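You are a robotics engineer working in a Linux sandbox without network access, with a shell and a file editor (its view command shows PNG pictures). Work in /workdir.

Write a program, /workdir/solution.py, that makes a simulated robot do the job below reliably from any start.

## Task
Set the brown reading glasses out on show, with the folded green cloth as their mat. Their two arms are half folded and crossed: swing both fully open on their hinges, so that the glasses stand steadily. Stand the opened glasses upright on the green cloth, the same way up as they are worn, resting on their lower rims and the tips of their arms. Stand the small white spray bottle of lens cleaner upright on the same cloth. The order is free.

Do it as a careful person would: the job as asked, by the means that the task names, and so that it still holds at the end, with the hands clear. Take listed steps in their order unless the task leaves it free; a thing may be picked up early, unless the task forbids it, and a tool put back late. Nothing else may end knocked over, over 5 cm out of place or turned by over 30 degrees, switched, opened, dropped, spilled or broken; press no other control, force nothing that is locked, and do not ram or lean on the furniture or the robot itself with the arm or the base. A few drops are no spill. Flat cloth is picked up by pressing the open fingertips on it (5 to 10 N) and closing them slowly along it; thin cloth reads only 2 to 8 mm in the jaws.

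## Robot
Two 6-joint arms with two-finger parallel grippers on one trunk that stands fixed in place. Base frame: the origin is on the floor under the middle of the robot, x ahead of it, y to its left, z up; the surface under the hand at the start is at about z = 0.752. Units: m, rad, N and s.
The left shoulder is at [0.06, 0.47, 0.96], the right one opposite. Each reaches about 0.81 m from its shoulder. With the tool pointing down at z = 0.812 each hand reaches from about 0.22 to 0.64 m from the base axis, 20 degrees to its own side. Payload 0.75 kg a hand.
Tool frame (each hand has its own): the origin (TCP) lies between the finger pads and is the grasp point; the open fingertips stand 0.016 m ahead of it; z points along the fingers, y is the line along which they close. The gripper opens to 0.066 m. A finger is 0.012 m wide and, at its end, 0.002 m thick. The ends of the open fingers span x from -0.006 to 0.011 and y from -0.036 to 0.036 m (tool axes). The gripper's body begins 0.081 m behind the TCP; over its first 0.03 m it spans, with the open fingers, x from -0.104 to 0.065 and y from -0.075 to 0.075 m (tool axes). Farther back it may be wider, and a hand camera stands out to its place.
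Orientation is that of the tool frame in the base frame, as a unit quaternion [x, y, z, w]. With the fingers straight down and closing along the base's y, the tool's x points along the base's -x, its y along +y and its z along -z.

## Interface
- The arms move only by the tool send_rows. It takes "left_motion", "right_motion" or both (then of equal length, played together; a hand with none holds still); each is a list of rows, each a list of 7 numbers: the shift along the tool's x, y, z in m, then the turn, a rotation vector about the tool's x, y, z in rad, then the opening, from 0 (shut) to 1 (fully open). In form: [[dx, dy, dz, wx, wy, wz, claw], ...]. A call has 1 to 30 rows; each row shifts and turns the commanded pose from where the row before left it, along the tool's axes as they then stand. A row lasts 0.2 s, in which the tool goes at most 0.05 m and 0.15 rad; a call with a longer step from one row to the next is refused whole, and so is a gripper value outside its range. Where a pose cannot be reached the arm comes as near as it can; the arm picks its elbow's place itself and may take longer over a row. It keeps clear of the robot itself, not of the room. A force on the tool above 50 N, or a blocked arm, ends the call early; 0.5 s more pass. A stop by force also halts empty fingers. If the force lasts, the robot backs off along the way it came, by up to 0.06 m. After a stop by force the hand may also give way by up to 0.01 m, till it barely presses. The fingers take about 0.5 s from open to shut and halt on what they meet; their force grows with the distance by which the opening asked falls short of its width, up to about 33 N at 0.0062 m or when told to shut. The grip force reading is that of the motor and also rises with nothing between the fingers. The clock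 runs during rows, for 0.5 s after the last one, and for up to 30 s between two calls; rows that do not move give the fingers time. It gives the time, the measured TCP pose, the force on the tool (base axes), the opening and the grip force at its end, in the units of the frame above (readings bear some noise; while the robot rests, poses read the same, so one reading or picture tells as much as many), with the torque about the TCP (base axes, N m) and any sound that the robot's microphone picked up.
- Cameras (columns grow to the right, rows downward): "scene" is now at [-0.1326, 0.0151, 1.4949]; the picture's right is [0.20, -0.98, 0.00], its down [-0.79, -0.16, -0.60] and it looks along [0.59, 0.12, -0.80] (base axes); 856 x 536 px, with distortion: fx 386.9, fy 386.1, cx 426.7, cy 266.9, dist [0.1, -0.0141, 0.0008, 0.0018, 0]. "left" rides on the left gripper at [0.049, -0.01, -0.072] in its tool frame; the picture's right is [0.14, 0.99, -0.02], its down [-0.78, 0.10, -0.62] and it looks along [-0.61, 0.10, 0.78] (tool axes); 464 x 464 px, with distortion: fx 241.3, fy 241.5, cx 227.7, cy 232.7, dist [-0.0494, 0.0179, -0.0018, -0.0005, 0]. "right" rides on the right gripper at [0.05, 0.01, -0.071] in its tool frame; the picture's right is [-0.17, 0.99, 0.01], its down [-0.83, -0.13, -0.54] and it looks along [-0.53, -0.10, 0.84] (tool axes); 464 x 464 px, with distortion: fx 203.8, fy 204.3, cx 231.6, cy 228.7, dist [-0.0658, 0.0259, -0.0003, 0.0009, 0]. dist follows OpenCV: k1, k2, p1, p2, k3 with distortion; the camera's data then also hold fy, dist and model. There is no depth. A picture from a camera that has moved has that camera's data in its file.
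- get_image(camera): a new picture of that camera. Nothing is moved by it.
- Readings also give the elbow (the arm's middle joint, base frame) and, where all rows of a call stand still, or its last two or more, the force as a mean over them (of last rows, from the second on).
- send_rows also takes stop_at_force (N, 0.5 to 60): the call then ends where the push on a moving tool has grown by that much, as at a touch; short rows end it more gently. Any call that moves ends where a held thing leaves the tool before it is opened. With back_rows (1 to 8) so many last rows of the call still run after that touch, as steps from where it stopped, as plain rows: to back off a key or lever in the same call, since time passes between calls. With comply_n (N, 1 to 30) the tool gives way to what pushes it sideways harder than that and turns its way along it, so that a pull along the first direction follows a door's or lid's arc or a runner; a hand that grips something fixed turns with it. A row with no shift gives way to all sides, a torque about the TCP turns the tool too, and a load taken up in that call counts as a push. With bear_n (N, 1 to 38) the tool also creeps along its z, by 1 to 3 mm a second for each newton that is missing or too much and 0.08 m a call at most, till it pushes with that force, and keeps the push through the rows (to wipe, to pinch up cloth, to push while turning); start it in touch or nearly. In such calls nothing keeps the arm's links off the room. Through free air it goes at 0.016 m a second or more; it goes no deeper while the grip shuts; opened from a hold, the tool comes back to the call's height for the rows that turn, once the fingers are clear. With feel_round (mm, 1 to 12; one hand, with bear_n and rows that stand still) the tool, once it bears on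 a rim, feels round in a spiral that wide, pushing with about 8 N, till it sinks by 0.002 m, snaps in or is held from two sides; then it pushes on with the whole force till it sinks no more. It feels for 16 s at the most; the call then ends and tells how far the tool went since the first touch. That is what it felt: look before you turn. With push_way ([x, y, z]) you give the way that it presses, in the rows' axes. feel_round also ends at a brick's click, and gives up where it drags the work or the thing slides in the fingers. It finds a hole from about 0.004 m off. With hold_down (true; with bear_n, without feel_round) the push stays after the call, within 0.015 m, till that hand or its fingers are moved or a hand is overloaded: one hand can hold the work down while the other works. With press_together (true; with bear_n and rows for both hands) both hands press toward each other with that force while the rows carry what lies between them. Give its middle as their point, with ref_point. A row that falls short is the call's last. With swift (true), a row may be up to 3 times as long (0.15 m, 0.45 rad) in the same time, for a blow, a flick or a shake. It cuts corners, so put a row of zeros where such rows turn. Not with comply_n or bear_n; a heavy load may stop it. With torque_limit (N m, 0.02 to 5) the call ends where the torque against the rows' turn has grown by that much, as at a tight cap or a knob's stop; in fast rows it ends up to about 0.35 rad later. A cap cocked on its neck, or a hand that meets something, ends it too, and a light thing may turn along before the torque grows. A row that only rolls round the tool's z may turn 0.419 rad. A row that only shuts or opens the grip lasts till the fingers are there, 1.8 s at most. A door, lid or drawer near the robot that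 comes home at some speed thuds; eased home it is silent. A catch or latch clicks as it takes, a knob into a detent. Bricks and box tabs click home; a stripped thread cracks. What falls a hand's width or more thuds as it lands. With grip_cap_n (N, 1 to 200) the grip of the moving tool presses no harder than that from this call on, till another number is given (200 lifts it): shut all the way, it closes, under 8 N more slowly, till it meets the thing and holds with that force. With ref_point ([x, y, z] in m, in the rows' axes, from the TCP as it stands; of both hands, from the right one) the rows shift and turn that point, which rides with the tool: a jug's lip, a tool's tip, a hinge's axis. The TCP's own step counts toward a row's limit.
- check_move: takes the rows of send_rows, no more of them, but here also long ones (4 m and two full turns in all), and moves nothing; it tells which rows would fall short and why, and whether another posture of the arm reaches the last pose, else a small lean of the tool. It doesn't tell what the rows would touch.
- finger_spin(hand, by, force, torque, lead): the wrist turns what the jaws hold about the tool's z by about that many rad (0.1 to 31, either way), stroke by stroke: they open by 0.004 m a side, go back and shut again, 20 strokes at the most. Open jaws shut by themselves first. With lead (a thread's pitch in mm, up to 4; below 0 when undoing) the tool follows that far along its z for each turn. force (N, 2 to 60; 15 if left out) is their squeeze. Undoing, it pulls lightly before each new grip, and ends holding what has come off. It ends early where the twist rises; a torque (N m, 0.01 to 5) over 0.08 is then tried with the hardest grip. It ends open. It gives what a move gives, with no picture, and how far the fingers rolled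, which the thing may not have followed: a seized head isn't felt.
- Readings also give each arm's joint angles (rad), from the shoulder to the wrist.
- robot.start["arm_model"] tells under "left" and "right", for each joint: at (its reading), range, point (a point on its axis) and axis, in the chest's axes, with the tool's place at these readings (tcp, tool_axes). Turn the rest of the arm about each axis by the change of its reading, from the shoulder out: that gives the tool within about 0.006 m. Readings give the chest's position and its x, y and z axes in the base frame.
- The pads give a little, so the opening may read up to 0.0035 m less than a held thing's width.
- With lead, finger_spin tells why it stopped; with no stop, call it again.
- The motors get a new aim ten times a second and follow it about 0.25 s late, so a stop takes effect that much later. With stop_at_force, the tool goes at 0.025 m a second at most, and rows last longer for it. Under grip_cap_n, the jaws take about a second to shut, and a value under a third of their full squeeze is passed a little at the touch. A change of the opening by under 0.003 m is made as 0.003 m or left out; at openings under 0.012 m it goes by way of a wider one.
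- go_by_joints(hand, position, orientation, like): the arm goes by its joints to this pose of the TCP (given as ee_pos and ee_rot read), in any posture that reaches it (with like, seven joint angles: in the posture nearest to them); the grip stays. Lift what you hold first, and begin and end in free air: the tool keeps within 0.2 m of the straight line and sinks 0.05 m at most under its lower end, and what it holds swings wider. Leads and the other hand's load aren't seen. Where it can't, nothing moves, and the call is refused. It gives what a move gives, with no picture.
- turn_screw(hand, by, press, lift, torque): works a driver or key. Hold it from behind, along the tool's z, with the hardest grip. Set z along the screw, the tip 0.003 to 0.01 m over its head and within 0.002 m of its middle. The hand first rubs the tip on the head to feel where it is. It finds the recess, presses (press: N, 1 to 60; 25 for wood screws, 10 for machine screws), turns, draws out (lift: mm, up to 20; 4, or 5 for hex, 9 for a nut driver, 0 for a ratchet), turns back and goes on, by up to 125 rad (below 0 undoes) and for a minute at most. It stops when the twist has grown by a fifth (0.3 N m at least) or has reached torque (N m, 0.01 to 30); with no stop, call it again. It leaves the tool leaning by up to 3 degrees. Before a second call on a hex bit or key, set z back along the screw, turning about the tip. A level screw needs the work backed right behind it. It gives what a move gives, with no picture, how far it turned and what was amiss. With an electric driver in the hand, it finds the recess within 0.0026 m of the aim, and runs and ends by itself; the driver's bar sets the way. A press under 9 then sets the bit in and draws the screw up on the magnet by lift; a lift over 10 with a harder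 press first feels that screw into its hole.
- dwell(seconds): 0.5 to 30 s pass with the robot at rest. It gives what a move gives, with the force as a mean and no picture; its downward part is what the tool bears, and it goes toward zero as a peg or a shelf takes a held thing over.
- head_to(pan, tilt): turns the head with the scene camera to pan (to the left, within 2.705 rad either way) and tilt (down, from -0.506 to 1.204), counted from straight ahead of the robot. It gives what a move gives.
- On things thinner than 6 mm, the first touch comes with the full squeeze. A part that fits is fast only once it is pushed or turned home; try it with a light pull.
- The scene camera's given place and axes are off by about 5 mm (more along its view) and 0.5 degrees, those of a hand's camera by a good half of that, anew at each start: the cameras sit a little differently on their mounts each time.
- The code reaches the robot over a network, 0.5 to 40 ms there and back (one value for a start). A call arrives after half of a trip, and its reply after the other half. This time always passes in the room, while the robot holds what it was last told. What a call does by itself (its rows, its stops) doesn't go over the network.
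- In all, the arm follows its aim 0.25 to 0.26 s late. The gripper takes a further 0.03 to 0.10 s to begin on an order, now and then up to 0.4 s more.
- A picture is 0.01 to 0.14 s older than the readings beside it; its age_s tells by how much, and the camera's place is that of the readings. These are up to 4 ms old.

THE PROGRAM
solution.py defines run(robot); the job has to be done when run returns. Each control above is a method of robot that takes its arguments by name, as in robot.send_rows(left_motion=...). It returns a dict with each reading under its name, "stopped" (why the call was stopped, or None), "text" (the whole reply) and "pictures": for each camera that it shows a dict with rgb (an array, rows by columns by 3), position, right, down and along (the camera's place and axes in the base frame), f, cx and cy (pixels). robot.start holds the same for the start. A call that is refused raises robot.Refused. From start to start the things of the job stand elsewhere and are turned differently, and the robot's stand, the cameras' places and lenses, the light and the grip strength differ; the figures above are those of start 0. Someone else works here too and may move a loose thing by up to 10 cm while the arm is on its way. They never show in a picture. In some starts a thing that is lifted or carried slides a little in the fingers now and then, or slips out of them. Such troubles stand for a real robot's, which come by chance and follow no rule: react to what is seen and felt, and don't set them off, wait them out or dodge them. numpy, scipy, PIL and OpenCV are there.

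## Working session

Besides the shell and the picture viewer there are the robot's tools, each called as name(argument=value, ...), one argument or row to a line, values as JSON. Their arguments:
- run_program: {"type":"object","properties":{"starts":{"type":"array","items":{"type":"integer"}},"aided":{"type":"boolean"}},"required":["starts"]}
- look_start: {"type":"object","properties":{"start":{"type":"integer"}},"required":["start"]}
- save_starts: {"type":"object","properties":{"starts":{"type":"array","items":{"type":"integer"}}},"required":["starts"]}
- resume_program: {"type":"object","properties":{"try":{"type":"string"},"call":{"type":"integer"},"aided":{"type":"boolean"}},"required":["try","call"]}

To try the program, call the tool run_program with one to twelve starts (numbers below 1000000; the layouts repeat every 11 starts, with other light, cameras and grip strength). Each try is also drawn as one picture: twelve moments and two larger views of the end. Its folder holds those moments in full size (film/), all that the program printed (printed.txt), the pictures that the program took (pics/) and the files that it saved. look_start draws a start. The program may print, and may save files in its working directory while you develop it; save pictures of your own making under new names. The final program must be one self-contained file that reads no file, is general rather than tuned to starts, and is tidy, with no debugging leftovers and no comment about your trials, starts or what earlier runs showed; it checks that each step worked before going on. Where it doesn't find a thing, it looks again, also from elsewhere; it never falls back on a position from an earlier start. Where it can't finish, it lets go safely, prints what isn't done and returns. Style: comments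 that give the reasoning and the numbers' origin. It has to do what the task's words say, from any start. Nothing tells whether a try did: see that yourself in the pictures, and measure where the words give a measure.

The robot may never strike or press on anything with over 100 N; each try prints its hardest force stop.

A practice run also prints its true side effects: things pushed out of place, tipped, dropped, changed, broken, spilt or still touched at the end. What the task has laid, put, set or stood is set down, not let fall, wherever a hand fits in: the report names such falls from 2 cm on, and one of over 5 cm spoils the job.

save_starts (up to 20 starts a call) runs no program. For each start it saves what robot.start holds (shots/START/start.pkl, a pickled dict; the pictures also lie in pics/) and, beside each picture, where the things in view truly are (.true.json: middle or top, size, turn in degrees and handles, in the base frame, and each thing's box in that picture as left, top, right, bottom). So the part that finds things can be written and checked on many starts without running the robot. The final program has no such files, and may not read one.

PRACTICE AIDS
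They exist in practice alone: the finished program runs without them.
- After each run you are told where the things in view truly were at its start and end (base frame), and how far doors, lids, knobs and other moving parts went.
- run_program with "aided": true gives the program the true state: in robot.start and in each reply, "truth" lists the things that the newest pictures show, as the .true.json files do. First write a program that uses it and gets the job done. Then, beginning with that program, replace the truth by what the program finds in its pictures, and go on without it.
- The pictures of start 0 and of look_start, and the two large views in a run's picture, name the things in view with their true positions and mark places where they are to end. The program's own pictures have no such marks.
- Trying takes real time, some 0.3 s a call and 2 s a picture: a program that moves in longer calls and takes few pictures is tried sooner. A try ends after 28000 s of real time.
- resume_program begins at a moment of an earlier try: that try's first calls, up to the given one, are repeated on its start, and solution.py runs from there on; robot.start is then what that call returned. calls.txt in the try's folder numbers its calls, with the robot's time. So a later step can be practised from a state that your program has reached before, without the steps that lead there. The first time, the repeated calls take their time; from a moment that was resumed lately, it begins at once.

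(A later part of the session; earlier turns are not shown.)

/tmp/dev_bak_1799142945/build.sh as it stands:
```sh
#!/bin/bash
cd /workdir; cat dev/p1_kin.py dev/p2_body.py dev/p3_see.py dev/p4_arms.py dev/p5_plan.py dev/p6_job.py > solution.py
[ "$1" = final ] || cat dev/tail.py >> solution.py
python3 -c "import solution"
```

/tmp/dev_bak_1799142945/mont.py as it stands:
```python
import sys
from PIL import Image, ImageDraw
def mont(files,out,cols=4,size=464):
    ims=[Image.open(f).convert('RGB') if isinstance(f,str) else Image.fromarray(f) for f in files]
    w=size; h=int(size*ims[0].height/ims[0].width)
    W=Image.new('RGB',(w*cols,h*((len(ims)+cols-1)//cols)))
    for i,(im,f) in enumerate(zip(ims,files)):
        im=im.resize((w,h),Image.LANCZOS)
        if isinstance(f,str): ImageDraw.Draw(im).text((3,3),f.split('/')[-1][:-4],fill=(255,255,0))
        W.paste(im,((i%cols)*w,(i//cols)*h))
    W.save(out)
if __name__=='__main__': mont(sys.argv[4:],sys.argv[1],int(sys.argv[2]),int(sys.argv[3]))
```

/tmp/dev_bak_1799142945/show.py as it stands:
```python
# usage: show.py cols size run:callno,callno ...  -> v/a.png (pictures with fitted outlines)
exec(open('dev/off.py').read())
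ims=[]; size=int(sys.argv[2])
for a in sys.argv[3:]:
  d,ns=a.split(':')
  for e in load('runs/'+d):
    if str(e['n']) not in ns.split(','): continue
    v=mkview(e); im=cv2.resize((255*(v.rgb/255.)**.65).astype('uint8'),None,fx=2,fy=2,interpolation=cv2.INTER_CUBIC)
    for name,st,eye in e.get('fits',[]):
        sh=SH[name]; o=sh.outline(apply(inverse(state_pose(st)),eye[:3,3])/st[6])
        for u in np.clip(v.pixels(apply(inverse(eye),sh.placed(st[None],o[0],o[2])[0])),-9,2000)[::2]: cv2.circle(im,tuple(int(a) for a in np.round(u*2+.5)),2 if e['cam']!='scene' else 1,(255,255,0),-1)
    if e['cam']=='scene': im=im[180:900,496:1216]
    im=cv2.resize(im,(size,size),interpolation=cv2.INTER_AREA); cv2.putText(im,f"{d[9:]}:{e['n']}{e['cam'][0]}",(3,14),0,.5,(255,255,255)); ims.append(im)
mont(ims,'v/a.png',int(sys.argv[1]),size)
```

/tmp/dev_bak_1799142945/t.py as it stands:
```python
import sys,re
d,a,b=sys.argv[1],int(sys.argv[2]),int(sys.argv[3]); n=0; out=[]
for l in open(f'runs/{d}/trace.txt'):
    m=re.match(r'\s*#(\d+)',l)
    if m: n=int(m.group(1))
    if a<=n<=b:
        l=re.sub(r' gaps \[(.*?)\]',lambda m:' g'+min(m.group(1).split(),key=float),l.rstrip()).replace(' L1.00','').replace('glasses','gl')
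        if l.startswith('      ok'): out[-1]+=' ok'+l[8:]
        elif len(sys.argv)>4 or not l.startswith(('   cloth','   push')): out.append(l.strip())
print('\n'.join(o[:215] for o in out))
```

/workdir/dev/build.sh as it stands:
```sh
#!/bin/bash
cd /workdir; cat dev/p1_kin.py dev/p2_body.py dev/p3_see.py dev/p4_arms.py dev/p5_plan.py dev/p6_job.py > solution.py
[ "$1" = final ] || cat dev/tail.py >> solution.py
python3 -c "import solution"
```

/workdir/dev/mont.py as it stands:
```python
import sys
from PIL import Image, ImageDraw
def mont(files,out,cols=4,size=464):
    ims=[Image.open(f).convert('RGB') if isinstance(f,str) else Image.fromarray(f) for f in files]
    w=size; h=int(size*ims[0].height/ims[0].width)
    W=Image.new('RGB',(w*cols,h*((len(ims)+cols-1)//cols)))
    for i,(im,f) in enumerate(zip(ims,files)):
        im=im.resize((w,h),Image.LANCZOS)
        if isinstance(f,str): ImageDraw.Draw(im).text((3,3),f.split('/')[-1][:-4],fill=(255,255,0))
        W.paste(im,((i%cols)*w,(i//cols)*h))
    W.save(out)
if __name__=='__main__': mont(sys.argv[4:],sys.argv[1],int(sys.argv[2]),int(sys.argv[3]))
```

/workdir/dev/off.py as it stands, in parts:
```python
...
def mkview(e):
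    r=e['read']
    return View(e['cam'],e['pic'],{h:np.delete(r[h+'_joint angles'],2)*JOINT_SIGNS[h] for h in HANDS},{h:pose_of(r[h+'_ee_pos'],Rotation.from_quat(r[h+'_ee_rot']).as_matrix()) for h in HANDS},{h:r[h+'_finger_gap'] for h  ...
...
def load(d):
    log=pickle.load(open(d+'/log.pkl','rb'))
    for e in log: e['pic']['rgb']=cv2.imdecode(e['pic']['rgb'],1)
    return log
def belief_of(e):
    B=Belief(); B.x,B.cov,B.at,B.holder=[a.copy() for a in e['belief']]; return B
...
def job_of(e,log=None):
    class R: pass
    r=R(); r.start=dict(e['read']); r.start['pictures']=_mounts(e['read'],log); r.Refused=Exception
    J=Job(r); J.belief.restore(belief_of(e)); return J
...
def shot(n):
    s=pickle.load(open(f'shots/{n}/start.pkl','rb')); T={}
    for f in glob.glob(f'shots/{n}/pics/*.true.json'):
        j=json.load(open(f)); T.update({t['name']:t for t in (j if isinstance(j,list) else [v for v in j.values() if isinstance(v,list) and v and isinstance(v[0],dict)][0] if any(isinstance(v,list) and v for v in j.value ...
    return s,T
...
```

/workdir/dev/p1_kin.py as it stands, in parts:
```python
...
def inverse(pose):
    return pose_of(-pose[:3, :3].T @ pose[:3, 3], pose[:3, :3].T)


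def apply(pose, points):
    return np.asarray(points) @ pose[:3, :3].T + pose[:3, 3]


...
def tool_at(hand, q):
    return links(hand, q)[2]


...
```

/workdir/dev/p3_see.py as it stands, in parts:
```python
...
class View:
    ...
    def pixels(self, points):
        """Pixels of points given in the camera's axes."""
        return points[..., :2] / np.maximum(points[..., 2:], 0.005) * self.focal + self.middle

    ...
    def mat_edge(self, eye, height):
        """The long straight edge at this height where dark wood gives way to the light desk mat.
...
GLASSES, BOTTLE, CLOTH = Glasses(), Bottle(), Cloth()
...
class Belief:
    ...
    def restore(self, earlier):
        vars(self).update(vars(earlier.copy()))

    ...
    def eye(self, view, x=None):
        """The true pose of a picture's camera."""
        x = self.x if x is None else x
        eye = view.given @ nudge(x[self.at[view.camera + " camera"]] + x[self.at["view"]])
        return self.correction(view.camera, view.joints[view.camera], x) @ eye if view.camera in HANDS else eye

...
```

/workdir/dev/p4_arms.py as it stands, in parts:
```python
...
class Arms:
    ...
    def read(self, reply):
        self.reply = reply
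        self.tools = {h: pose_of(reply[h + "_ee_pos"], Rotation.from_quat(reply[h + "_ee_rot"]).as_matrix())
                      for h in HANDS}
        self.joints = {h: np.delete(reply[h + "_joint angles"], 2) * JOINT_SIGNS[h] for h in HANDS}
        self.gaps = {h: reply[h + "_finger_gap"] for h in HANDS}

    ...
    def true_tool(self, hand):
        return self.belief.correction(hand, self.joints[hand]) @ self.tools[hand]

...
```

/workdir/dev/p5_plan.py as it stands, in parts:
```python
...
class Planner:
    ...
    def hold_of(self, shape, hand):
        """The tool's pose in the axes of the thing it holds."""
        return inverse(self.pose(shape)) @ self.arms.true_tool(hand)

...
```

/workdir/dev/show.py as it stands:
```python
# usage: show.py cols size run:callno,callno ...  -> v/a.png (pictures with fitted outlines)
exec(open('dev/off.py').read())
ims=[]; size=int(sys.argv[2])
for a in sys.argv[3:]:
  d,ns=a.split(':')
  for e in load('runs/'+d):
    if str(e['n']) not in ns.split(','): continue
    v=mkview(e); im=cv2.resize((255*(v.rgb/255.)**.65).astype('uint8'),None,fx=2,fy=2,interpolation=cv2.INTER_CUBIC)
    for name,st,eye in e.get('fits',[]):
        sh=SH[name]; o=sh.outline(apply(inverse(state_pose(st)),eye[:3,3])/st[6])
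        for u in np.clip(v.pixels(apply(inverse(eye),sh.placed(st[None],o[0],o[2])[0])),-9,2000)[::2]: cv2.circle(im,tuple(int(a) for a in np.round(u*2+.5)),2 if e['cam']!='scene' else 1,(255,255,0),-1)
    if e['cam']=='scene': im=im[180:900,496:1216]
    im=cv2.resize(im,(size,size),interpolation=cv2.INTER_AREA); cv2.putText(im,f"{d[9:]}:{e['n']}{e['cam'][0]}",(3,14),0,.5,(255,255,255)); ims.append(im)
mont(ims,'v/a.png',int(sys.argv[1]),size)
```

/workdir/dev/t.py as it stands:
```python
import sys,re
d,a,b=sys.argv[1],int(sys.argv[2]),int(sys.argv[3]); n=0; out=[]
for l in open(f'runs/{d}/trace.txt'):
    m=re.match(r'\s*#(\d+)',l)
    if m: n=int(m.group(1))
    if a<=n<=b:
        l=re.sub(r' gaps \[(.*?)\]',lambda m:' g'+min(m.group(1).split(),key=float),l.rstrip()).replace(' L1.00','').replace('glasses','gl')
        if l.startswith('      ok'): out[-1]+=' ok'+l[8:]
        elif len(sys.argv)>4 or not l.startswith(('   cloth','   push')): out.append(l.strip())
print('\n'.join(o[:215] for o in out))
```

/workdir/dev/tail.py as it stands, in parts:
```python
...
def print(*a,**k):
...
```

```bash
cd /workdir && python dev/t.py 045_start459 0 50 | cut -c1-170; sed -n '10,24p' runs/045_start459/moves.txt | cut -c1-150
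```

```text
#1 t=0 find cloth
#6 search cloth scene ['0.74/0.62@[0.26 -0.78]', '0.74/0.63@[0.26 -0.78]', '0.72/0.60@[0.26 -0.77]'] ok [275 -795 729 24 -0 0 97] err [15.4 -41.4 -29.2 89.5 -0.0 0.0 -2.7
#8 r:cloth sup 0.39 seen 0.96 sur 5.4 [0.39] g66.0
#8 r:cloth sup 0.51 seen 0.88 sur 3.5 [0.51] g66.0
#8 r:cloth sup 0.51 seen 0.88 sur 4.1 [0.51] g66.0
#8 r:cloth sup 0.32 seen 1.00 sur 1.7 [0.32] g66.0
#8 r:cloth sup 0.51 seen 0.88 sur 4.1 [0.51] g66.0 ok [271 -769 767 -156 -0 0 101] err [11.5 -15.4 8.8 89.2 -0.2 0.3 1.4]
#8 t=18 find gl
#11 search gl scene ['0.79/0.46@[0.10 -1.03]', '0.79/0.45@[0.11 -1.03]', '0.41/0.26@[0.00 -1.01]'] ok [104 -1029 767 113 -0 -0 125 37 40] err [8.0 -9.5 7.2 -2.4 -0.0 -0.1
#14 r:gl sup 0.72 seen 1.00 sur 3.6 [0.66 0.72 0.74] g66.0 ok [98 -1026 765 115 -0 0 125 34 41] err [1.3 -5.7 5.6 -0.7 -0.0 0.2 2.7 0.3 0.6] fold [33.9 40.5]
#14 t=34 find bottle
#18 search bottle scene ['0.94/0.75@[0.24 -0.97]', '0.93/0.80@[0.24 -0.98]', '0.90/0.81@[0.24 -0.98]'] ok [240 -975 766 115 0 0 103] err [1.3 -0.3 8.0 0.0 0.0 0.0 2.9]
#20 r:bottle sup 0.71 seen 1.00 sur 3.8 L0.96 [0.58 0.78 0.67] g66.0 ok [242 -981 763 121 1 -0 102] err [2.4 -5.9 4.7 0.0 0.6 0.0 2.2]
#20 t=48 pick_up gl 1
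grasp right z [-0.72 0.00 -0.69] x [-0.69 0.00 0.72]
#22 r:gl sup 0.72 seen 1.00 sur 3.2 [0.72 0.66 0.71] g66.0 ok [95 -1020 765 116 -0 0 124 34 41] err [-1.2 -0.1 5.6 -0.1 -0.0 0.1 1.7 0.0 0.2] fold [33.9 40.5]
#24 r:gl sup 0.61 seen 0.93 sur 1.2 [0.50 0.60 0.76] g66.0 ok [96 -1020 767 116 -0 0 123 34 41] err [-0.9 0.0 6.7 0.1 -0.1 -0.0 1.2 0.1 0.1] fold [33.9 40.5]
#30 r:gl sup 0.25 seen 0.47 sur 2.0 [0.34 0.00 0.02] g26.0
#33 r:gl sup 0.22 seen 0.85 sur 3.0 [0.25 0.05 0.21] g66.0
Setback: the gl: not where expected
#33 t=79 free_hands
#35 t=81 find gl
#37 search gl right ['0.94/0.71@[0.09 -1.01]', '0.94/0.71@[0.09 -1.01]', '0.94/0.71@[0.09 -1.01]'] ok [94 -1007 766 108 -0 0 123 30 40] err [-0.1 -0.5 5.7 0.3 -0.0 -0.0 0
#39 r:gl sup 0.73 seen 1.00 sur 0.7 [0.73 0.64 0.73] g66.0 ok [94 -1007 765 108 -0 0 123 30 41] err [-0.5 -0.4 5.5 0.3 -0.0 0.1 0.8 -0.4 0.2] fold [30.5 40.4]
#39 t=89 pick_up gl 1
grasp right z [-0.31 0.00 -0.95] x [-0.95 0.00 0.31]
#41 r:gl sup 0.67 seen 1.00 sur 1.5 [0.60 0.67 0.71] g66.0 ok [93 -1008 764 108 0 0 123 30 40] err [-0.8 -1.2 4.3 0.1 0.2 -0.1 1.1 -0.2 0.0] fold [30.5 40.4]
#43 r:gl sup 0.61 seen 0.82 sur 1.5 [0.51 0.65 0.70] g66.0 ok [94 -1007 764 108 0 -0 123 30 40] err [-0.5 -0.7 4.2 0.1 0.2 -0.3 0.5 -0.2 -0.0] fold [30.5 40.4]
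Setback: the right hand fell short of its aim
#47 t=115 free_hands
Setback: the right hand fell short of its aim
#48 t=116 free_hands
Setback: the right hand fell short of its aim
#49 t=117 free_hands
Setback: the right hand fell short of its aim
#50 t=118 free_hands
Setback: the right hand fell short of its aim
19 48.4 right 20 [0.2876, -0.8804, 0.9136] [-0.813, 0.344, 0.0, 1.754, -0.78, 0.974, 0.086] F [3.8, -2.0, 5.3] gap 0.066 0.1 other 0.066
21 65.8 right 24 [0.0173, -0.9681, 0.8807] [-1.906, 0.511, 0.0, 1.614, 0.822, 1.005, 0.82] F [5.8, 15.6, 1.7] gap 0.066 0.1 other 0.066
23 70.0 right 16 [0.128, -0.9419, 0.8174] [-1.571, 0.431, 0.0, 2.096, 1.777, 0.354, 0.984] F [-1.0, -3.4, 3.5] gap 0.066 0.1 other 0.066
25 71.7 right 2 [0.1372, -0.9551, 0.7979] [-1.546, 0.511, 0.0, 2.032, 1.81, 0.344, 0.962] F [-2.1, 13.1, 5.8] gap 0.026 0.2 other 0.066
26 73.0 right 4 [0.1495, -0.9813, 0.7705] [-1.515, 0.639, 0.0, 1.915, 1.897, 0.33, 0.904] F [-7.9, 27.9, 20.3] gap 0.0254 0.0 other 0.066
27 74.0 right 2 [0.151, -0.9874, 0.7745] [-1.513, 0.641, 0.0, 1.895, 1.881, 0.326, 0.892] F [-2.3, 5.3, -2.5] gap 0.026 0.1 other 0.066
28 74.9 right 2 [0.1483, -0.9877, 0.7747] [-1.518, 0.639, 0.0, 1.894, 1.862, 0.326, 0.902] F [0.6, 3.3, -6.3] gap 0.026 0.2 other 0.066
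29 75.8 right 2 [0.1477, -0.9901, 0.7763] [-1.518, 0.639, 0.0, 1.894, 1.904, 0.326, 0.876] F [-0.6, -1.1, -6.4] gap 0.026 0.1 other 0.066
31 77.7 right 5 [0.132, -0.9388, 0.8083] [-1.574, 0.457, 0.0, 2.094, 1.782, 0.386, 0.986] F [1.3, -12.9, -9.8] gap 0.026 0.0 other 0.066
32 78.6 right 1 [0.1323, -0.9383, 0.8088] [-1.576, 0.456, 0.0, 2.096, 1.775, 0.391, 0.993] F [2.1, -13.1, -9.7] gap 0.066 0.1 other 0.066
34 79.6 right 1 [0.1323, -0.9383, 0.8088] [-1.576, 0.456, 0.0, 2.096, 1.775, 0.391, 0.993] F [1.4, -12.8, -10.3] gap 0.066 0.0 other 0.066
35 81.4 right 6 [0.1032, -0.8808, 0.859] [-1.693, 0.202, 0.0, 2.283, 1.475, 0.487, 1.251] F [-0.1, -14.1, -7.8] gap 0.066 0.1 other 0.066
36 84.0 right 10 [0.0183, -0.8813, 0.8922] [-1.962, 0.15, 0.0, 2.26, 1.407, 0.644, 0.464] F [1.4, -0.7, -6.8] gap 0.066 0.1 other 0.066
38 89.0 right 11 [0.0165, -0.9439, 0.8785] [-1.915, 0.433, 0.0, 1.749, 0.831, 0.935, 0.281] F [5.0, 16.1, 0.7] gap 0.066 0.2 other 0.066
40 106.5 right 24 [0.1365, -0.9692, 0.9137] [-1.26, 0.426, 0.0, 1.545, -0.501, 0.988, 2.251] F [-3.0, 3.3, -7.3] gap 0.066 0.0 other 0.066
```

```bash
cd /workdir && python dev/show.py 4 320 045_start459:6,8,24,30 045_start404:31,33,35,37; sed -n '25,30p' runs/045_start459/moves.txt | cut -c1-150; python dev/t.py 045_start404 0 48 | cut -c1-170 | tail -n +8
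```

```text
42 110.8 right 17 [0.1368, -0.964, 0.836] [-1.447, 0.504, 0.0, 1.653, 0.113, 0.719, 2.812] F [2.3, -5.3, 5.7] gap 0.066 0.1 other 0.066
44 112.0 right 2 [0.1408, -0.9719, 0.8168] [-1.443, 0.559, 0.0, 1.632, 0.129, 0.677, 2.8] F [-2.5, 16.8, 6.2] gap 0.0257 0.1 other 0.066
45 113.2 right 3 [0.1505, -1.0009, 0.8151] [-1.433, 0.611, 0.0, 1.566, 0.143, 0.606, 2.789] F [-5.6, 21.8, 34.3] gap 0.0256 0.0 other 0.066
46 114.3 right 2 [0.1514, -1.0038, 0.8147] [-1.429, 0.611, 0.0, 1.571, 0.14, 0.579, 2.793] F [-2.1, 2.4, 36.7] gap 0.0255 0.0 other 0.066
47 115.2 right 2 [0.1513, -1.0037, 0.8147] [-1.431, 0.611, 0.0, 1.571, 0.145, 0.579, 2.786] F [1.8, -11.7, 33.4] gap 0.0257 0.0 other 0.066
48 116.2 right 1 [0.156, -1.0022, 0.8147] [-1.421, 0.611, 0.0, 1.571, 0.143, 0.585, 2.787] F [6.5, -12.3, 35.2] gap 0.0423 0.0 other 0.066
#7 t=17 find gl
#10 search gl scene ['0.75/0.41@[0.09 -1.01]', '0.36/0.26@[-0.04 -0.99]', '0.36/0.25@[-0.04 -1.00]'] ok [89 -1016 759 114 -0 0 122 36 39] err [-7.8 3.6 -0.7 -1.5 -0.1 -0.
#13 r:gl sup 0.68 seen 1.00 sur 2.8 [0.62 0.60 0.77] g66.0 ok [92 -1019 758 116 -0 -0 121 33 39] err [-4.3 1.3 -1.5 0.7 -0.3 -0.4 -1.3 -0.4 -0.6] fold [33.5 40.0]
#13 t=32 find bottle
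#17 search bottle scene ['0.96/0.78@[0.24 -0.97]', '0.95/0.77@[0.23 -0.97]', '0.95/0.77@[0.24 -0.97]'] ok [236 -974 760 116 0 0 102] err [-2.6 1.3 1.1 0.0 0.0 0.0 2.2]
#19 r:bottle sup 0.68 seen 1.00 sur 1.6 [0.58 0.75 0.57] g66.0 ok [238 -978 758 117 -0 0 101] err [-0.8 -3.0 -1.3 0.0 0.3 0.0 1.4]
#19 t=47 pick_up gl 1
grasp right z [-0.72 0.00 -0.69] x [-0.69 0.00 0.72]
#22 r:gl sup 0.76 seen 1.00 sur 2.1 [0.73 0.72 0.75] g66.0 ok [93 -1020 759 116 -0 -0 122 33 40] err [-3.8 -0.4 -0.5 0.1 -0.5 -0.3 -0.1 -0.1 -0.0] fold [33.5 40.0]
#24 r:gl sup 0.72 seen 0.96 sur 2.6 [0.71 0.56 0.78] g66.0 ok [92 -1022 759 116 -1 -0 124 33 40] err [-4.5 -1.8 -0.7 0.4 -0.5 -0.3 1.6 -0.1 -0.1] fold [33.5 40.0]
#30 r:gl sup 0.05 seen 0.72 sur 0.5 [0.05 0.00 0.04] g27.0
#33 r:gl sup 0.06 seen 0.94 sur 1.4 [0.07 0.06 0.02] g66.0
Setback: the gl: not where expected
#33 t=83 free_hands
#35 t=86 find gl
#37 search gl right ['0.66/0.46@[0.10 -1.10]', '0.57/0.40@[0.10 -1.09]', '0.57/0.37@[0.06 -1.05]'] ok [96 -1112 756 -141 1 2 121 75 36] err [-8.3 -15.9 -35.8 179.7 0.6 17
#39 r:gl sup 0.43 seen 1.00 sur 4.1 [0.38 0.49 0.44] g66.0 ok [93 -1095 756 -140 1 2 119 69 37] err [-11.0 0.5 -36.0 -179.9 0.9 170.6 -3.5 34.3 -27.5] fold [34.8 64.9]
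#39 t=92 pick_up gl 2
grasp right z [0.59 0.06 -0.81] x [0.81 -0.04 0.59]
#42 r:gl sup 0.43 seen 0.97 sur 2.4 [0.39 0.52 0.37] g66.0 ok [93 -1093 756 -140 1 2 118 69 37] err [-11.0 2.6 -35.5 -179.9 0.9 170.6 -4.0 34.3 -27.8] fold [34.8 64.9]
#44 r:gl sup 0.46 seen 0.92 sur 2.0 [0.40 0.56 0.44] g66.0 ok [94 -1092 757 -140 1 2 118 69 37] err [-10.7 4.4 -34.6 -179.9 0.9 170.5 -4.1 33.9 -27.8] fold [34.8 64.9]
#46 !! ['stopped in row 4 (right hand): the force on the tool passed its limit at 52 N (the readings are from after the stop); the commanded pose is now the measured one'
Setback: the right hand was stopped: stopped in row 4 (right hand): the force on the tool passed its limit at 52 N (the readings are from after the stop); the commanded p
#46 t=118 free_hands
#48 t=121 pick_up gl 2
grasp right z [0.59 0.06 -0.81] x [0.81 -0.04 0.59]
```

View /workdir/v/a.png

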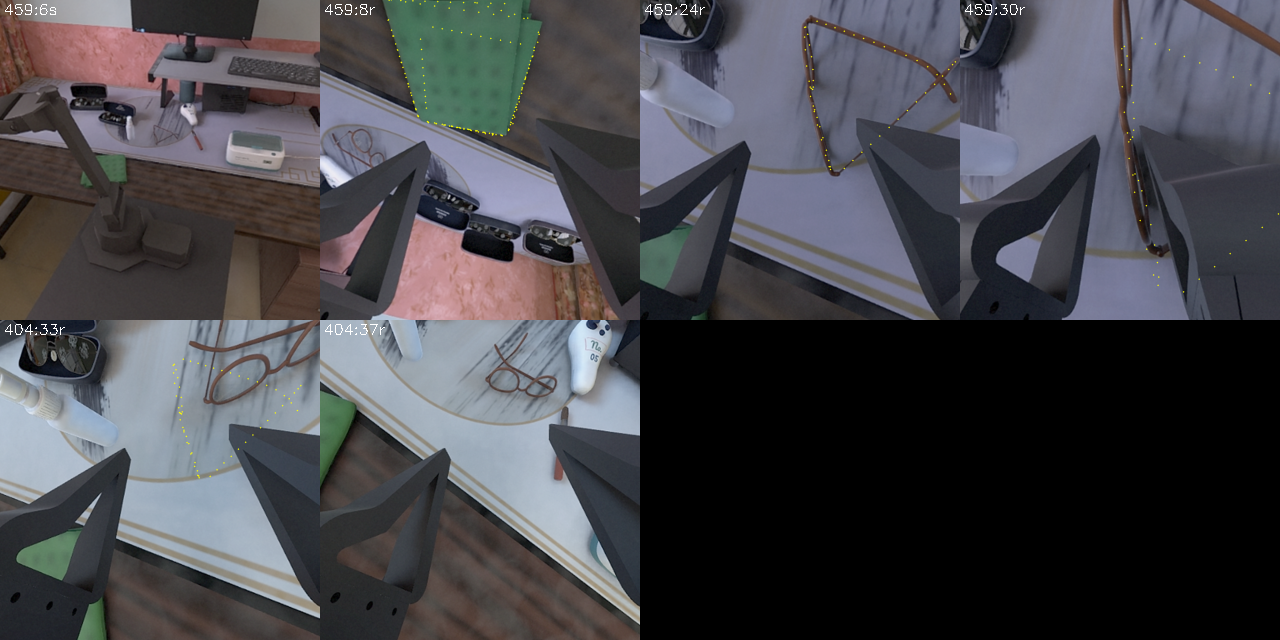

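```bash
cd /workdir && grep -E '^(23|25|26|27|28|29|31|45|46) ' runs/045_start404/moves.txt | cut -c1-140; grep -E '^(2[3-9]) ' runs/045_start426/moves.txt | cut -c1-140; ls runs/045_start459/film | tail -4; cat > /tmp/v.py <<'EOF'
exec(open('dev/off.py').read())
e=load('runs/045_start459')[-1]; im=(255*(e['pic']['rgb']/255.)**.6).astype('uint8')
a=cv2.resize(im[130:330,300:500],(500,500),interpolation=cv2.INTER_CUBIC)
def top(run,n,dz,res=.002):
    e=[e for e in load('runs/'+run) if e['n']>=n and e['cam']=='scene'][0]; v=mkview(e); B=belief_of(e); eye=B.eye(v); z=B['desk'][0]; M=v.mat_edge(eye,z)[1]
    y0=apply(inverse(M),B['cloth'][:3])[1]
    X,Y=np.meshgrid(np.arange(.45,-.05,-res),np.arange(.2,-.6,-res)+y0,indexing='ij'); px=v.pixels(apply(inverse(eye)@M,np.dstack([X,Y,0*X+z*(1+dz)]))).astype('float32')
    im=cv2.remap((255*(v.rgb/255.)**.6).astype('uint8'),px,None,cv2.INTER_LINEAR)
    for x in np.arange(0,.45,.05): im[int((.45-x)/res),::6 if round(x*20)%2 else 2]=(255,255,0)
    return im[:250,:400]
b=np.vstack([top('045_start426',15,.37),top('040_start400',15,.37)]); c=np.vstack([top('040_start407',15,.37),top('040_start402',15,.37)])
cv2.imwrite('v/a.png',np.hstack([a,b,c])[...,::-1])
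EOF
python /tmp/v.py
```

```text
23 74.5 right 16 [0.1239, -0.9349, 0.8151] [-1.58, 0.422, 0.0, 2.117, 1.768, 0.358, 0.981] F [0.0, 2.9, 3.9] gap 0.066 0.0 other 0.066
25 75.7 right 2 [0.132, -0.9572, 0.8057] [-1.56, 0.494, 0.0, 2.035, 1.808, 0.351, 0.951] F [-4.1, 18.9, 16.2] gap 0.0257 0.0 other 0.066
26 77.0 right 4 [0.1418, -0.9984, 0.8005] [-1.536, 0.593, 0.0, 1.892, 1.885, 0.34, 0.906] F [-9.9, 27.0, 33.9] gap 0.0267 1.8 other 0.066
27 77.9 right 2 [0.143, -0.9997, 0.8005] [-1.532, 0.597, 0.0, 1.888, 1.887, 0.339, 0.909] F [-10.3, 23.0, 35.3] gap 0.0267 2.1 other 0.066
28 78.8 right 2 [0.1431, -0.9997, 0.8005] [-1.532, 0.597, 0.0, 1.887, 1.887, 0.339, 0.915] F [-9.0, 5.5, 32.7] gap 0.0267 1.9 other 0.066
29 79.8 right 2 [0.1435, -0.9993, 0.8] [-1.531, 0.597, 0.0, 1.89, 1.906, 0.339, 0.901] F [-7.2, 6.3, 32.7] gap 0.027 3.1 other 0.066
31 81.7 right 6 [0.1247, -0.9448, 0.8287] [-1.593, 0.415, 0.0, 2.101, 1.803, 0.398, 0.988] F [1.4, -12.8, -9.1] gap 0.026 0.0 other 0.066
45 116.6 right 2 [0.0991, -1.0265, 0.7934] [-1.342, 0.742, 0.0, 1.477, -0.754, 0.702, -1.51] F [-2.4, 17.0, 5.6] gap 0.026 0.0 other 0.066
46 117.9 right 4 [0.101, -1.0355, 0.7813] [-1.346, 0.787, 0.0, 1.429, -0.747, 0.693, -1.506] F [3.9, -13.3, 0.7] gap 0.0264 0.8 other 0.066
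23 70.7 right 4 [0.1429, -0.9911, 0.7817] [-1.52, 0.621, 0.0, 1.901, 1.93, 0.305, 0.829] F [-2.7, 12.4, 7.5] gap 0.026 0.1 other 0.066
24 71.6 right 2 [0.1434, -0.9926, 0.7822] [-1.517, 0.623, 0.0, 1.897, 1.946, 0.298, 0.826] F [-2.4, 1.3, -7.8] gap 0.026 0.0 other 0.066
26 72.9 right 1 [0.1433, -0.9927, 0.7823] [-1.517, 0.623, 0.0, 1.897, 1.948, 0.298, 0.829] F [0.2, 0.6, -0.3] gap 0.026 0.0 other 0.066
27 76.0 right 8 [0.1435, -0.9924, 0.7822] [-1.517, 0.623, 0.0, 1.895, 1.923, 0.3, 0.85] F [1.0, 0.3, 0.4] gap 0.0028 17.1 other 0.066
28 77.3 right 4 [0.1416, -0.9656, 0.8175] [-1.518, 0.475, 0.0, 2.021, 1.864, 0.293, 0.902] F [2.0, -13.9, -8.1] gap 0.0028 16.4 other 0.066
08_106s.png
09_120s.png
10_133s.png
11_133s.png
```

View /workdir/v/a.png

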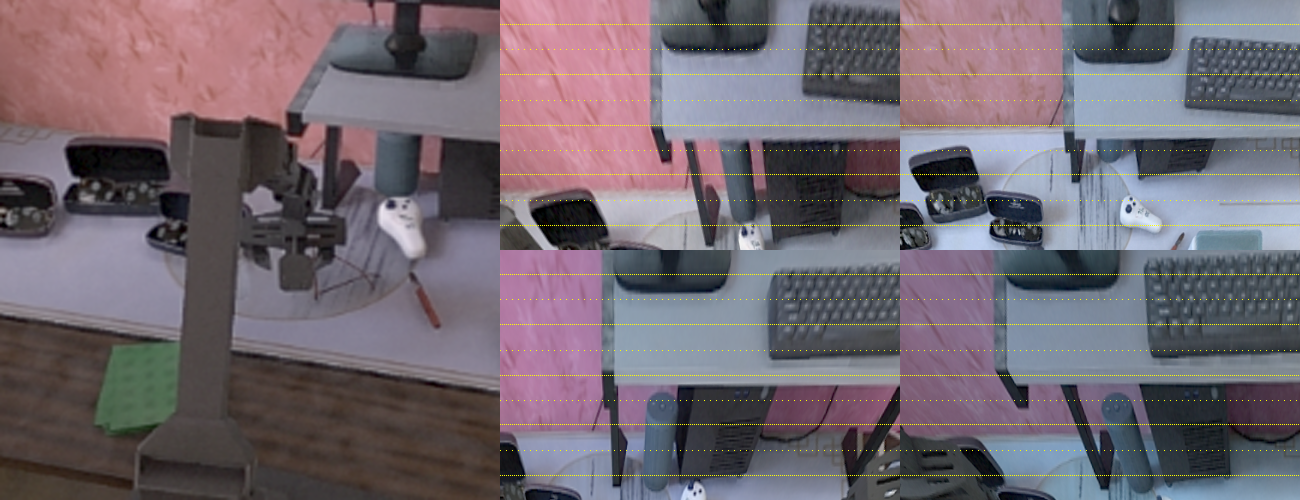

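```bash
cd /workdir && cat > solution.py <<'EOF'
import numpy as np
def run(robot):
    for c in ('right','scene'):
        r=robot.get_image(camera=c)
    print([(t['name'],t.get('centre'),t.get('tilt'),t.get('now')) for t in r['truth'] if 'reading' in t['name']])
EOF
sed -n '23,27p' runs/045_start404/calls.txt | cut -c1-330
```

```text
23 74.5 s send_rows
24 74.5 s get_image
25 75.7 s send_rows
26 77.0 s send_rows
27 77.9 s send_rows
```

resume_program(
  try="045_start404",
  call=25,
  aided=true,
)

```text
start 404: the program ran to its end; ended at 76 s after 2 calls; force stops 0; side effects: reading glasses is still touched; picture: runs/046_start404/film.png
truly, at the start (base frame, m): reading glasses left temple middle [0.066, -1.015, 0.779], turned to 33.5 degrees (shut 84.0, open 0.0); reading glasses right temple middle [0.083, -1.039, 0.78], turned to 40.0 degrees (shut 88.0, open 0.0); reading glasses middle [0.134, -1.002, 0.78], turned 116.0 degrees; folded cleaning cloth middle [0.26, -0.753, 0.768]; spray bottle middle [0.239, -0.975, 0.801], turned 148.0 degrees
truly, at the end (base frame, m): reading glasses left temple middle [0.087, -1.047, 0.779], turned to 33.5 degrees (shut 84.0, open 0.0); reading glasses right temple middle [0.11, -1.065, 0.781], turned to 41.4 degrees (shut 88.0, open 0.0); reading glasses middle [0.151, -1.02, 0.781], turned 128.0 degrees; folded cleaning cloth middle [0.26, -0.753, 0.768]; spray bottle middle [0.239, -0.975, 0.801], turned 148.0 degrees; spray pump middle [0.239, -0.975, 0.809], turned 148.0 degrees; lens brush middle [-0.041, -1.04, 0.766], turned -61.0 degrees; grey sunglasses middle [0.353, -1.077, 0.776], turned 174.0 degrees; blue glasses case middle [0.355, -1.07, 0.77], turned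 176.0 degrees; grey sunglasses right temple middle [0.35, -1.085, 0.772], turned to 88.5 degrees (shut 88.0, open 0.0); grey sunglasses left temple middle [0.355, -1.089, 0.766], turned to 83.5 degrees (shut 84.0, open 0.0); game controller middle [0.021, -1.199, 0.784], turned -151.0 degrees; blue glasses case lid middle [0.351, -1.123, 0.807], turned to 100.0 degrees (shut 0.0, open 100.0); speaker middle [0.078, -1.364, 0.822], turned -142.0 degrees; ultrasonic cleaner middle [-0.279, -0.984, 0.801], turned -176.0 degrees; cleaner lid middle [-0.278, -0.995, 0.851], turned to -0.0 degrees (shut 0.0, open 98.0)
truly, parts that move: reading glasses left temple turns from 84 (shut) to 0 (open) degrees: 33.5 at the start, 33.5 to 33.5 on the way, 33.5 at the end; reading glasses right temple turns from 88 (shut) to 0 (open) degrees: 40 at the start, 40 to 41.4 on the way, 41.4 at the end; blue glasses case lid turns from 0 (shut) to 100 (open) degrees: 100 at the start, 100 to 100 on the way, 100 at the end; cleaner lid turns from 0 (shut) to 98 (open) degrees: -0 at the start, -0 to -0 on the way, -0 at the end; black glasses case lid turns from 0 (shut) to 90 (open) degrees: 90 at the start, 90 to 90 on the way, 90 at the end; cleaner start button slides from 0 (shut) to 2 (open) mm: -0 at the start, -0 to -0 on the way, -0 at the end; grey sunglasses right temple turns from 88 (shut) to 0 (open) degrees: 88.5 at the start, 88.5 to 88.5 on the way, 88.5 at the end; grey sunglasses left temple turns from 84 (shut) to 0 (open) degrees: 83.5 at the start, 83.5 to 83.5 on the way, 83.5 at the end
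[('reading glasses left temple', [0.087, -1.047, 0.779], None, 33.5), ('reading glasses right temple', [0.11, -1.065, 0.781], None, 41.4), ('reading glasses', [0.151, -1.02, 0.781], 3, None)]
```

```bash
cd /workdir && dev/build.sh; ls runs/046_start404/pics; cat > /tmp/v.py <<'EOF'
exec(open('dev/off.py').read()); np.set_printoptions(precision=4)
L=load('runs/045_start404'); e=[e for e in L if e['n']==24][0]; e2=[e for e in L if e['n']==30][0]
ims=[e['pic']['rgb'],cv2.imread(sorted(glob.glob('runs/046_start404/pics/*right.png'))[-1])[...,::-1],e2['pic']['rgb']]
cv2.imwrite('v/a.png',np.hstack([cv2.resize((255*(i/255.)**.65).astype('uint8'),(400,400)) for i in ims])[...,::-1])
for run_,n in (('045_start404',24),('045_start459',24),('045_start459',43),('045_start426',21)):
    L=load('runs/'+run_); i=[k for k,e in enumerate(L) if e['n']>=n][0]; e=L[i]; J=job_of(e,L); J.belief.restore(belief_of(L[i+1])) if L[i+1]['cam']!='scene' else 0
    H=J.planner.hold_of(GLASSES,'right'); print(e['n'],H[:3,3]-GLASSES.BRIDGE*J.belief['glasses'][6],H[:3,2],J.arms.true_tool('right')[:3,3],J.arms.tools['right'][:3,3])
EOF
python /tmp/v.py
```

```text
036_right.json
036_right.png
037_scene.json
037_scene.png
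24 [ 0.0585 -0.0092  0.0307] [-0.7078 -0.031  -0.7057] [ 0.1164 -0.9451  0.8196] [ 0.1239 -0.9349  0.8151]
24 [ 0.0519 -0.0102  0.0315] [-0.7127 -0.0347 -0.7006] [ 0.1241 -0.9484  0.8271] [ 0.128  -0.9419  0.8174]
43 [ 0.0268 -0.0086  0.0478] [-0.2788 -0.0536 -0.9588] [ 0.1373 -0.9646  0.8407] [ 0.1368 -0.964   0.836 ]
21 [0.05   0.0013 0.0494] [-0.7228  0.016  -0.6909] [ 0.1144 -0.9543  0.8327] [ 0.12   -0.9481  0.8332]
```

View /workdir/v/a.png

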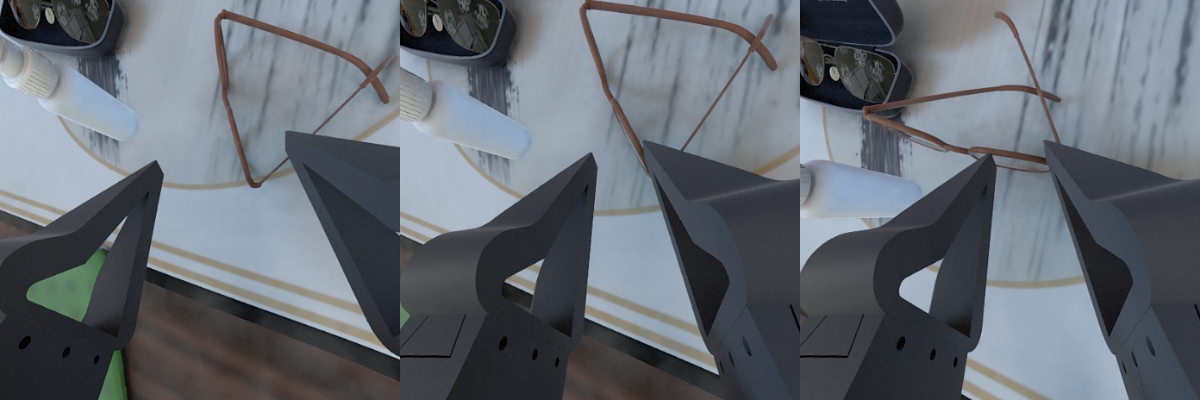

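```bash
cd /workdir && cat > /tmp/v.py <<'EOF'
exec(open('dev/off.py').read()); np.set_printoptions(precision=0)
for r in ('045_start459','045_start404'):
    print(r, shot(int(r[-3:]))[0]['right_ee_rot'])
    for n,h,c,q in pickle.load(open(f'runs/{r}/lead.pkl','rb')):
        if h=='right' and n<26: print(n,(q*100).round().astype(int),((c-q)*1e3).round().astype(int),((tool_at(h,c)-tool_at(h,q))[:3,3]*1e3).round().astype(int))
EOF
python /tmp/v.py | tr -s ' '
```

```text
045_start459 [-0.001, 1.0, -0.003, -0.005]
4 [ 30 26 130 0 155 -1] [ 2 5 -10 1 -1 2] [2 2 1]
7 [-64 -6 212 -30 98 31] [ -4 -19 6 -19 -8 7] [-2 -3 6]
9 [ 31 27 128 -1 161 1] [ 3 6 -13 4 9 -6] [1 2 1]
12 [-136 25 180 5 72 -187] [ -1 -34 4 -18 -8 5] [-3 -2 15]
13 [-153 25 186 6 63 -207] [ 3 -34 -5 -25 -7 20] [-2 -5 18]
15 [ 17 28 131 0 153 -22] [ 6 -13 -3 -4 -1 5] [-1 2 7]
16 [ 29 28 128 -1 159 -8] [ 3 -16 -9 -1 1 3] [0 1 9]
19 [-81 34 175 -78 97 9] [ -3 -5 9 -22 2 9] [-4 -2 2]
21 [-191 51 161 82 100 82] [ -3 -12 -15 -2 -3 4] [-4 -5 10]
23 [-157 43 210 177 35 99] [ 1 -5 0 -15 -9 5] [-1 0 1]
25 [-155 51 203 180 34 97] [ -2 -10 -11 0 -7 -10] [-2 -6 8]
045_start404 [-0.001, 1.0, -0.002, -0.006]
3 [ 30 26 130 -1 155 0] [ 4 5 -5 4 1 -4] [ 0 3 -1]
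6 [-67 -13 220 -30 96 29] [ -1 -21 9 -19 -6 13] [-3 -2 5]
8 [ 31 22 132 -2 152 -1] [ 3 10 -11 8 6 -4] [ 1 3 -1]
11 [-149 21 191 -1 53 102] [ 0 -7 0 -35 -3 30] [-3 -1 3]
12 [-149 21 191 -1 53 102] [ 2 -7 0 -37 -5 29] [-3 -1 4]
14 [ 32 25 131 -3 155 -1] [ 1 -5 -7 3 0 -7] [1 1 4]
15 [ 32 25 130 -3 155 -1] [ 0 -6 -5 4 -2 -4] [1 1 4]
18 [-80 28 185 -83 90 17] [ -3 8 5 -28 1 14] [-3 -3 -2]
20 [-137 27 195 21 70 132] [ 0 -34 2 -24 -8 25] [-3 -4 14]
21 [-181 26 202 97 54 228] [ 0 -37 -5 -20 -9 21] [-4 -4 17]
23 [-158 42 212 176 36 99] [ 0 -3 -9 -9 -13 -4] [-2 -4 3]
25 [-156 49 204 181 35 95] [ 2 19 -16 -20 -13 8] [-1 -2 -6]
```

```bash
cd /workdir && wc -l dev/p*.py && cat dev/p4_arms.py
```

```text
   158 dev/p1_kin.py
    55 dev/p2_body.py
   721 dev/p3_see.py
   125 dev/p4_arms.py
   409 dev/p5_plan.py
   540 dev/p6_job.py
  2008 total

# ---------------------------------------------------------------- moving

class Setback(Exception):
    """A step did not work out; the job looks at how things stand and goes on from there."""


# Friction leaves each joint short of its command by about this much (from the readings).
DEAD_BAND = np.array([0.0025, 0.019, 0.007, 0.003, 0.003, 0.003])
MOST_LEAD = DEAD_BAND + 0.012  # allows for more friction, yet presses only lightly on whatever blocks a hand


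class Arms:
    """Moves the hands to true poses, making up for the believed offsets and for friction."""

    def __init__(self, robot):
        self.robot = robot
        self.read(robot.start)
        self.belief = Belief(self.joints)
        self.aim = {hand: self.reading(hand) for hand in HANDS}  # the joint angles that the motors strive for
        self.opening = {hand: FULL_GAP for hand in HANDS}
        # How each hand's camera sits, and what it sees past its open fingers.
        self.cameras = {hand: View(hand, robot.start["pictures"][hand], self.joints, self.tools, self.opening)
                        for hand in HANDS}
        self.sights = {hand: self.cameras[hand].clear_sight() for hand in HANDS}

    def read(self, reply):
        self.reply = reply
        self.tools = {h: pose_of(reply[h + "_ee_pos"], Rotation.from_quat(reply[h + "_ee_rot"]).as_matrix())
                      for h in HANDS}
        self.joints = {h: np.delete(reply[h + "_joint angles"], 2) * JOINT_SIGNS[h] for h in HANDS}
        self.gaps = {h: reply[h + "_finger_gap"] for h in HANDS}

    def reading(self, hand):
        """The joint angles that go with the tool's pose as it is read."""
        return joints_for(hand, self.tools[hand])

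    def true_joints(self, hand):
        return self.belief.true_joints(hand, self.joints[hand])

    def true_tool(self, hand):
        return self.belief.correction(hand, self.joints[hand]) @ self.tools[hand]

    def room(self, hand, poses):
        """The joints' room at true poses; below 0 they can't be taken."""
        return joint_room(hand, joints_for(hand, poses) - self.belief[hand][:6])

    def picture(self, camera):
        picture = self.robot.get_image(camera=camera)["pictures"][camera]
        view = View(camera, picture, self.joints, self.tools, self.gaps)
        self.belief.begin(view)
        return view

    def turn_head(self, target):
        sight = unit(target - self.robot.start["pictures"]["scene"]["position"])
        self.read(self.robot.head_to(pan=float(np.clip(heading(sight), -2.6, 2.6)),
                                     tilt=float(min(np.arcsin(-sight[2]), 1.2))))

    def send(self, hand, rows, **options):
        """Play rows that lead to the hand's aim, and check that it got there."""
        goal, slack = tool_at(hand, self.aim[hand]), 0.045  # well over what lead, sag and pressing account for
        for first in range(0, len(rows), 30):
            try:
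                self.read(self.robot.send_rows(**{hand + "_motion": rows[first:first + 30]}, **options))
            except self.robot.Refused as refusal:
                self.aim[hand] = self.reading(hand)
                raise Setback(f"a move was refused: {refusal}") from refusal
            if self.reply["stopped"] or self.met_limit():  # the remaining rows are void
                self.aim[hand], slack = self.reading(hand), 0.02
                break
        if self.reply["stopped"]:
            raise Setback(f"the {hand} hand was stopped: {self.reply['stopped']}")
        miss = inverse(self.tools[hand]) @ goal
        if np.linalg.norm(miss[:3, 3]) > slack or np.linalg.norm(vector_of(miss[:3, :3])) > 0.2:
            raise Setback(f"the {hand} hand fell short of its aim")

    def met_limit(self):
        return "out of reach" in self.reply["text"]

    def rows_to(self, hand, aim):
        """Rows that take a hand's command on to these joint angles."""
        start = tool_at(hand, self.aim[hand])
        poses = line(start, tool_at(hand, aim), 0.048, 0.145)  # just within a row's limits
        steps = [inverse(a) @ b for a, b in zip([start] + poses, poses)]
        self.aim[hand] = aim
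        return [[*step[:3, 3].tolist(), *vector_of(step[:3, :3]).tolist(), self.opening[hand] / FULL_GAP] for step in steps]

    def play(self, hand, path, opening=None):
        """Go through these true joint angles, each joint's command leading it by its dead band."""
        if opening is not None:
            self.opening[hand] = opening
        start = resting = self.reading(hand)
        lead, rows = np.clip(self.aim[hand] - start, -MOST_LEAD, MOST_LEAD), []
        for true in path:
            q = 2 * true - self.belief.true_joints(hand, true)
            way = np.sign(q - resting) * (abs(q - resting) > 0.002)
            # A joint that goes on a little the same way keeps the lead that it has shown to need.
            needed = np.where(abs(q - start) < 0.03, np.maximum(way * lead, DEAD_BAND), DEAD_BAND)
            lead, resting = np.where(way, way * needed, lead), np.where(way, q, resting)
            rows += self.rows_to(hand, resting + lead)
        self.send(hand, rows)
        lag = resting - self.reading(hand)
        if abs(resting - start)[:3].max() > 0.15 and abs(lag).max() < 0.03 and not self.met_limit():
            self.aim[hand] -= lag  # after a long move, a small lag is a change of sag and not a strain in the joints

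    def ease(self, hand):
        """Take back the lead, under which a hand would creep on by some millimetres."""
        lead = np.clip(self.aim[hand] - self.reading(hand), -DEAD_BAND, DEAD_BAND)
        self.send(hand, self.rows_to(hand, self.aim[hand] - lead))

    def follow(self, hand, poses, opening=None):
        self.play(hand, joints_for(hand, poses), opening)

    def straight(self, hand, pose, step=0.015, opening=None, within=None):
        """Go straight to a pose; with `within`, correct until the fingers are that near to it."""
        self.follow(hand, line(self.true_tool(hand), pose, step), opening)
        for _ in range(3 if within else 0):
            if np.linalg.norm((self.true_tool(hand) - pose)[:3, 3]) > within:
                self.follow(hand, [pose, pose])

    def grip(self, hand, openings, **options):
        """Take the fingers through these openings, one to a row."""
        self.opening[hand] = float(openings[-1])
        self.send(hand, [[0.0] * 6 + [float(gap) / FULL_GAP] for gap in openings], **options)
```

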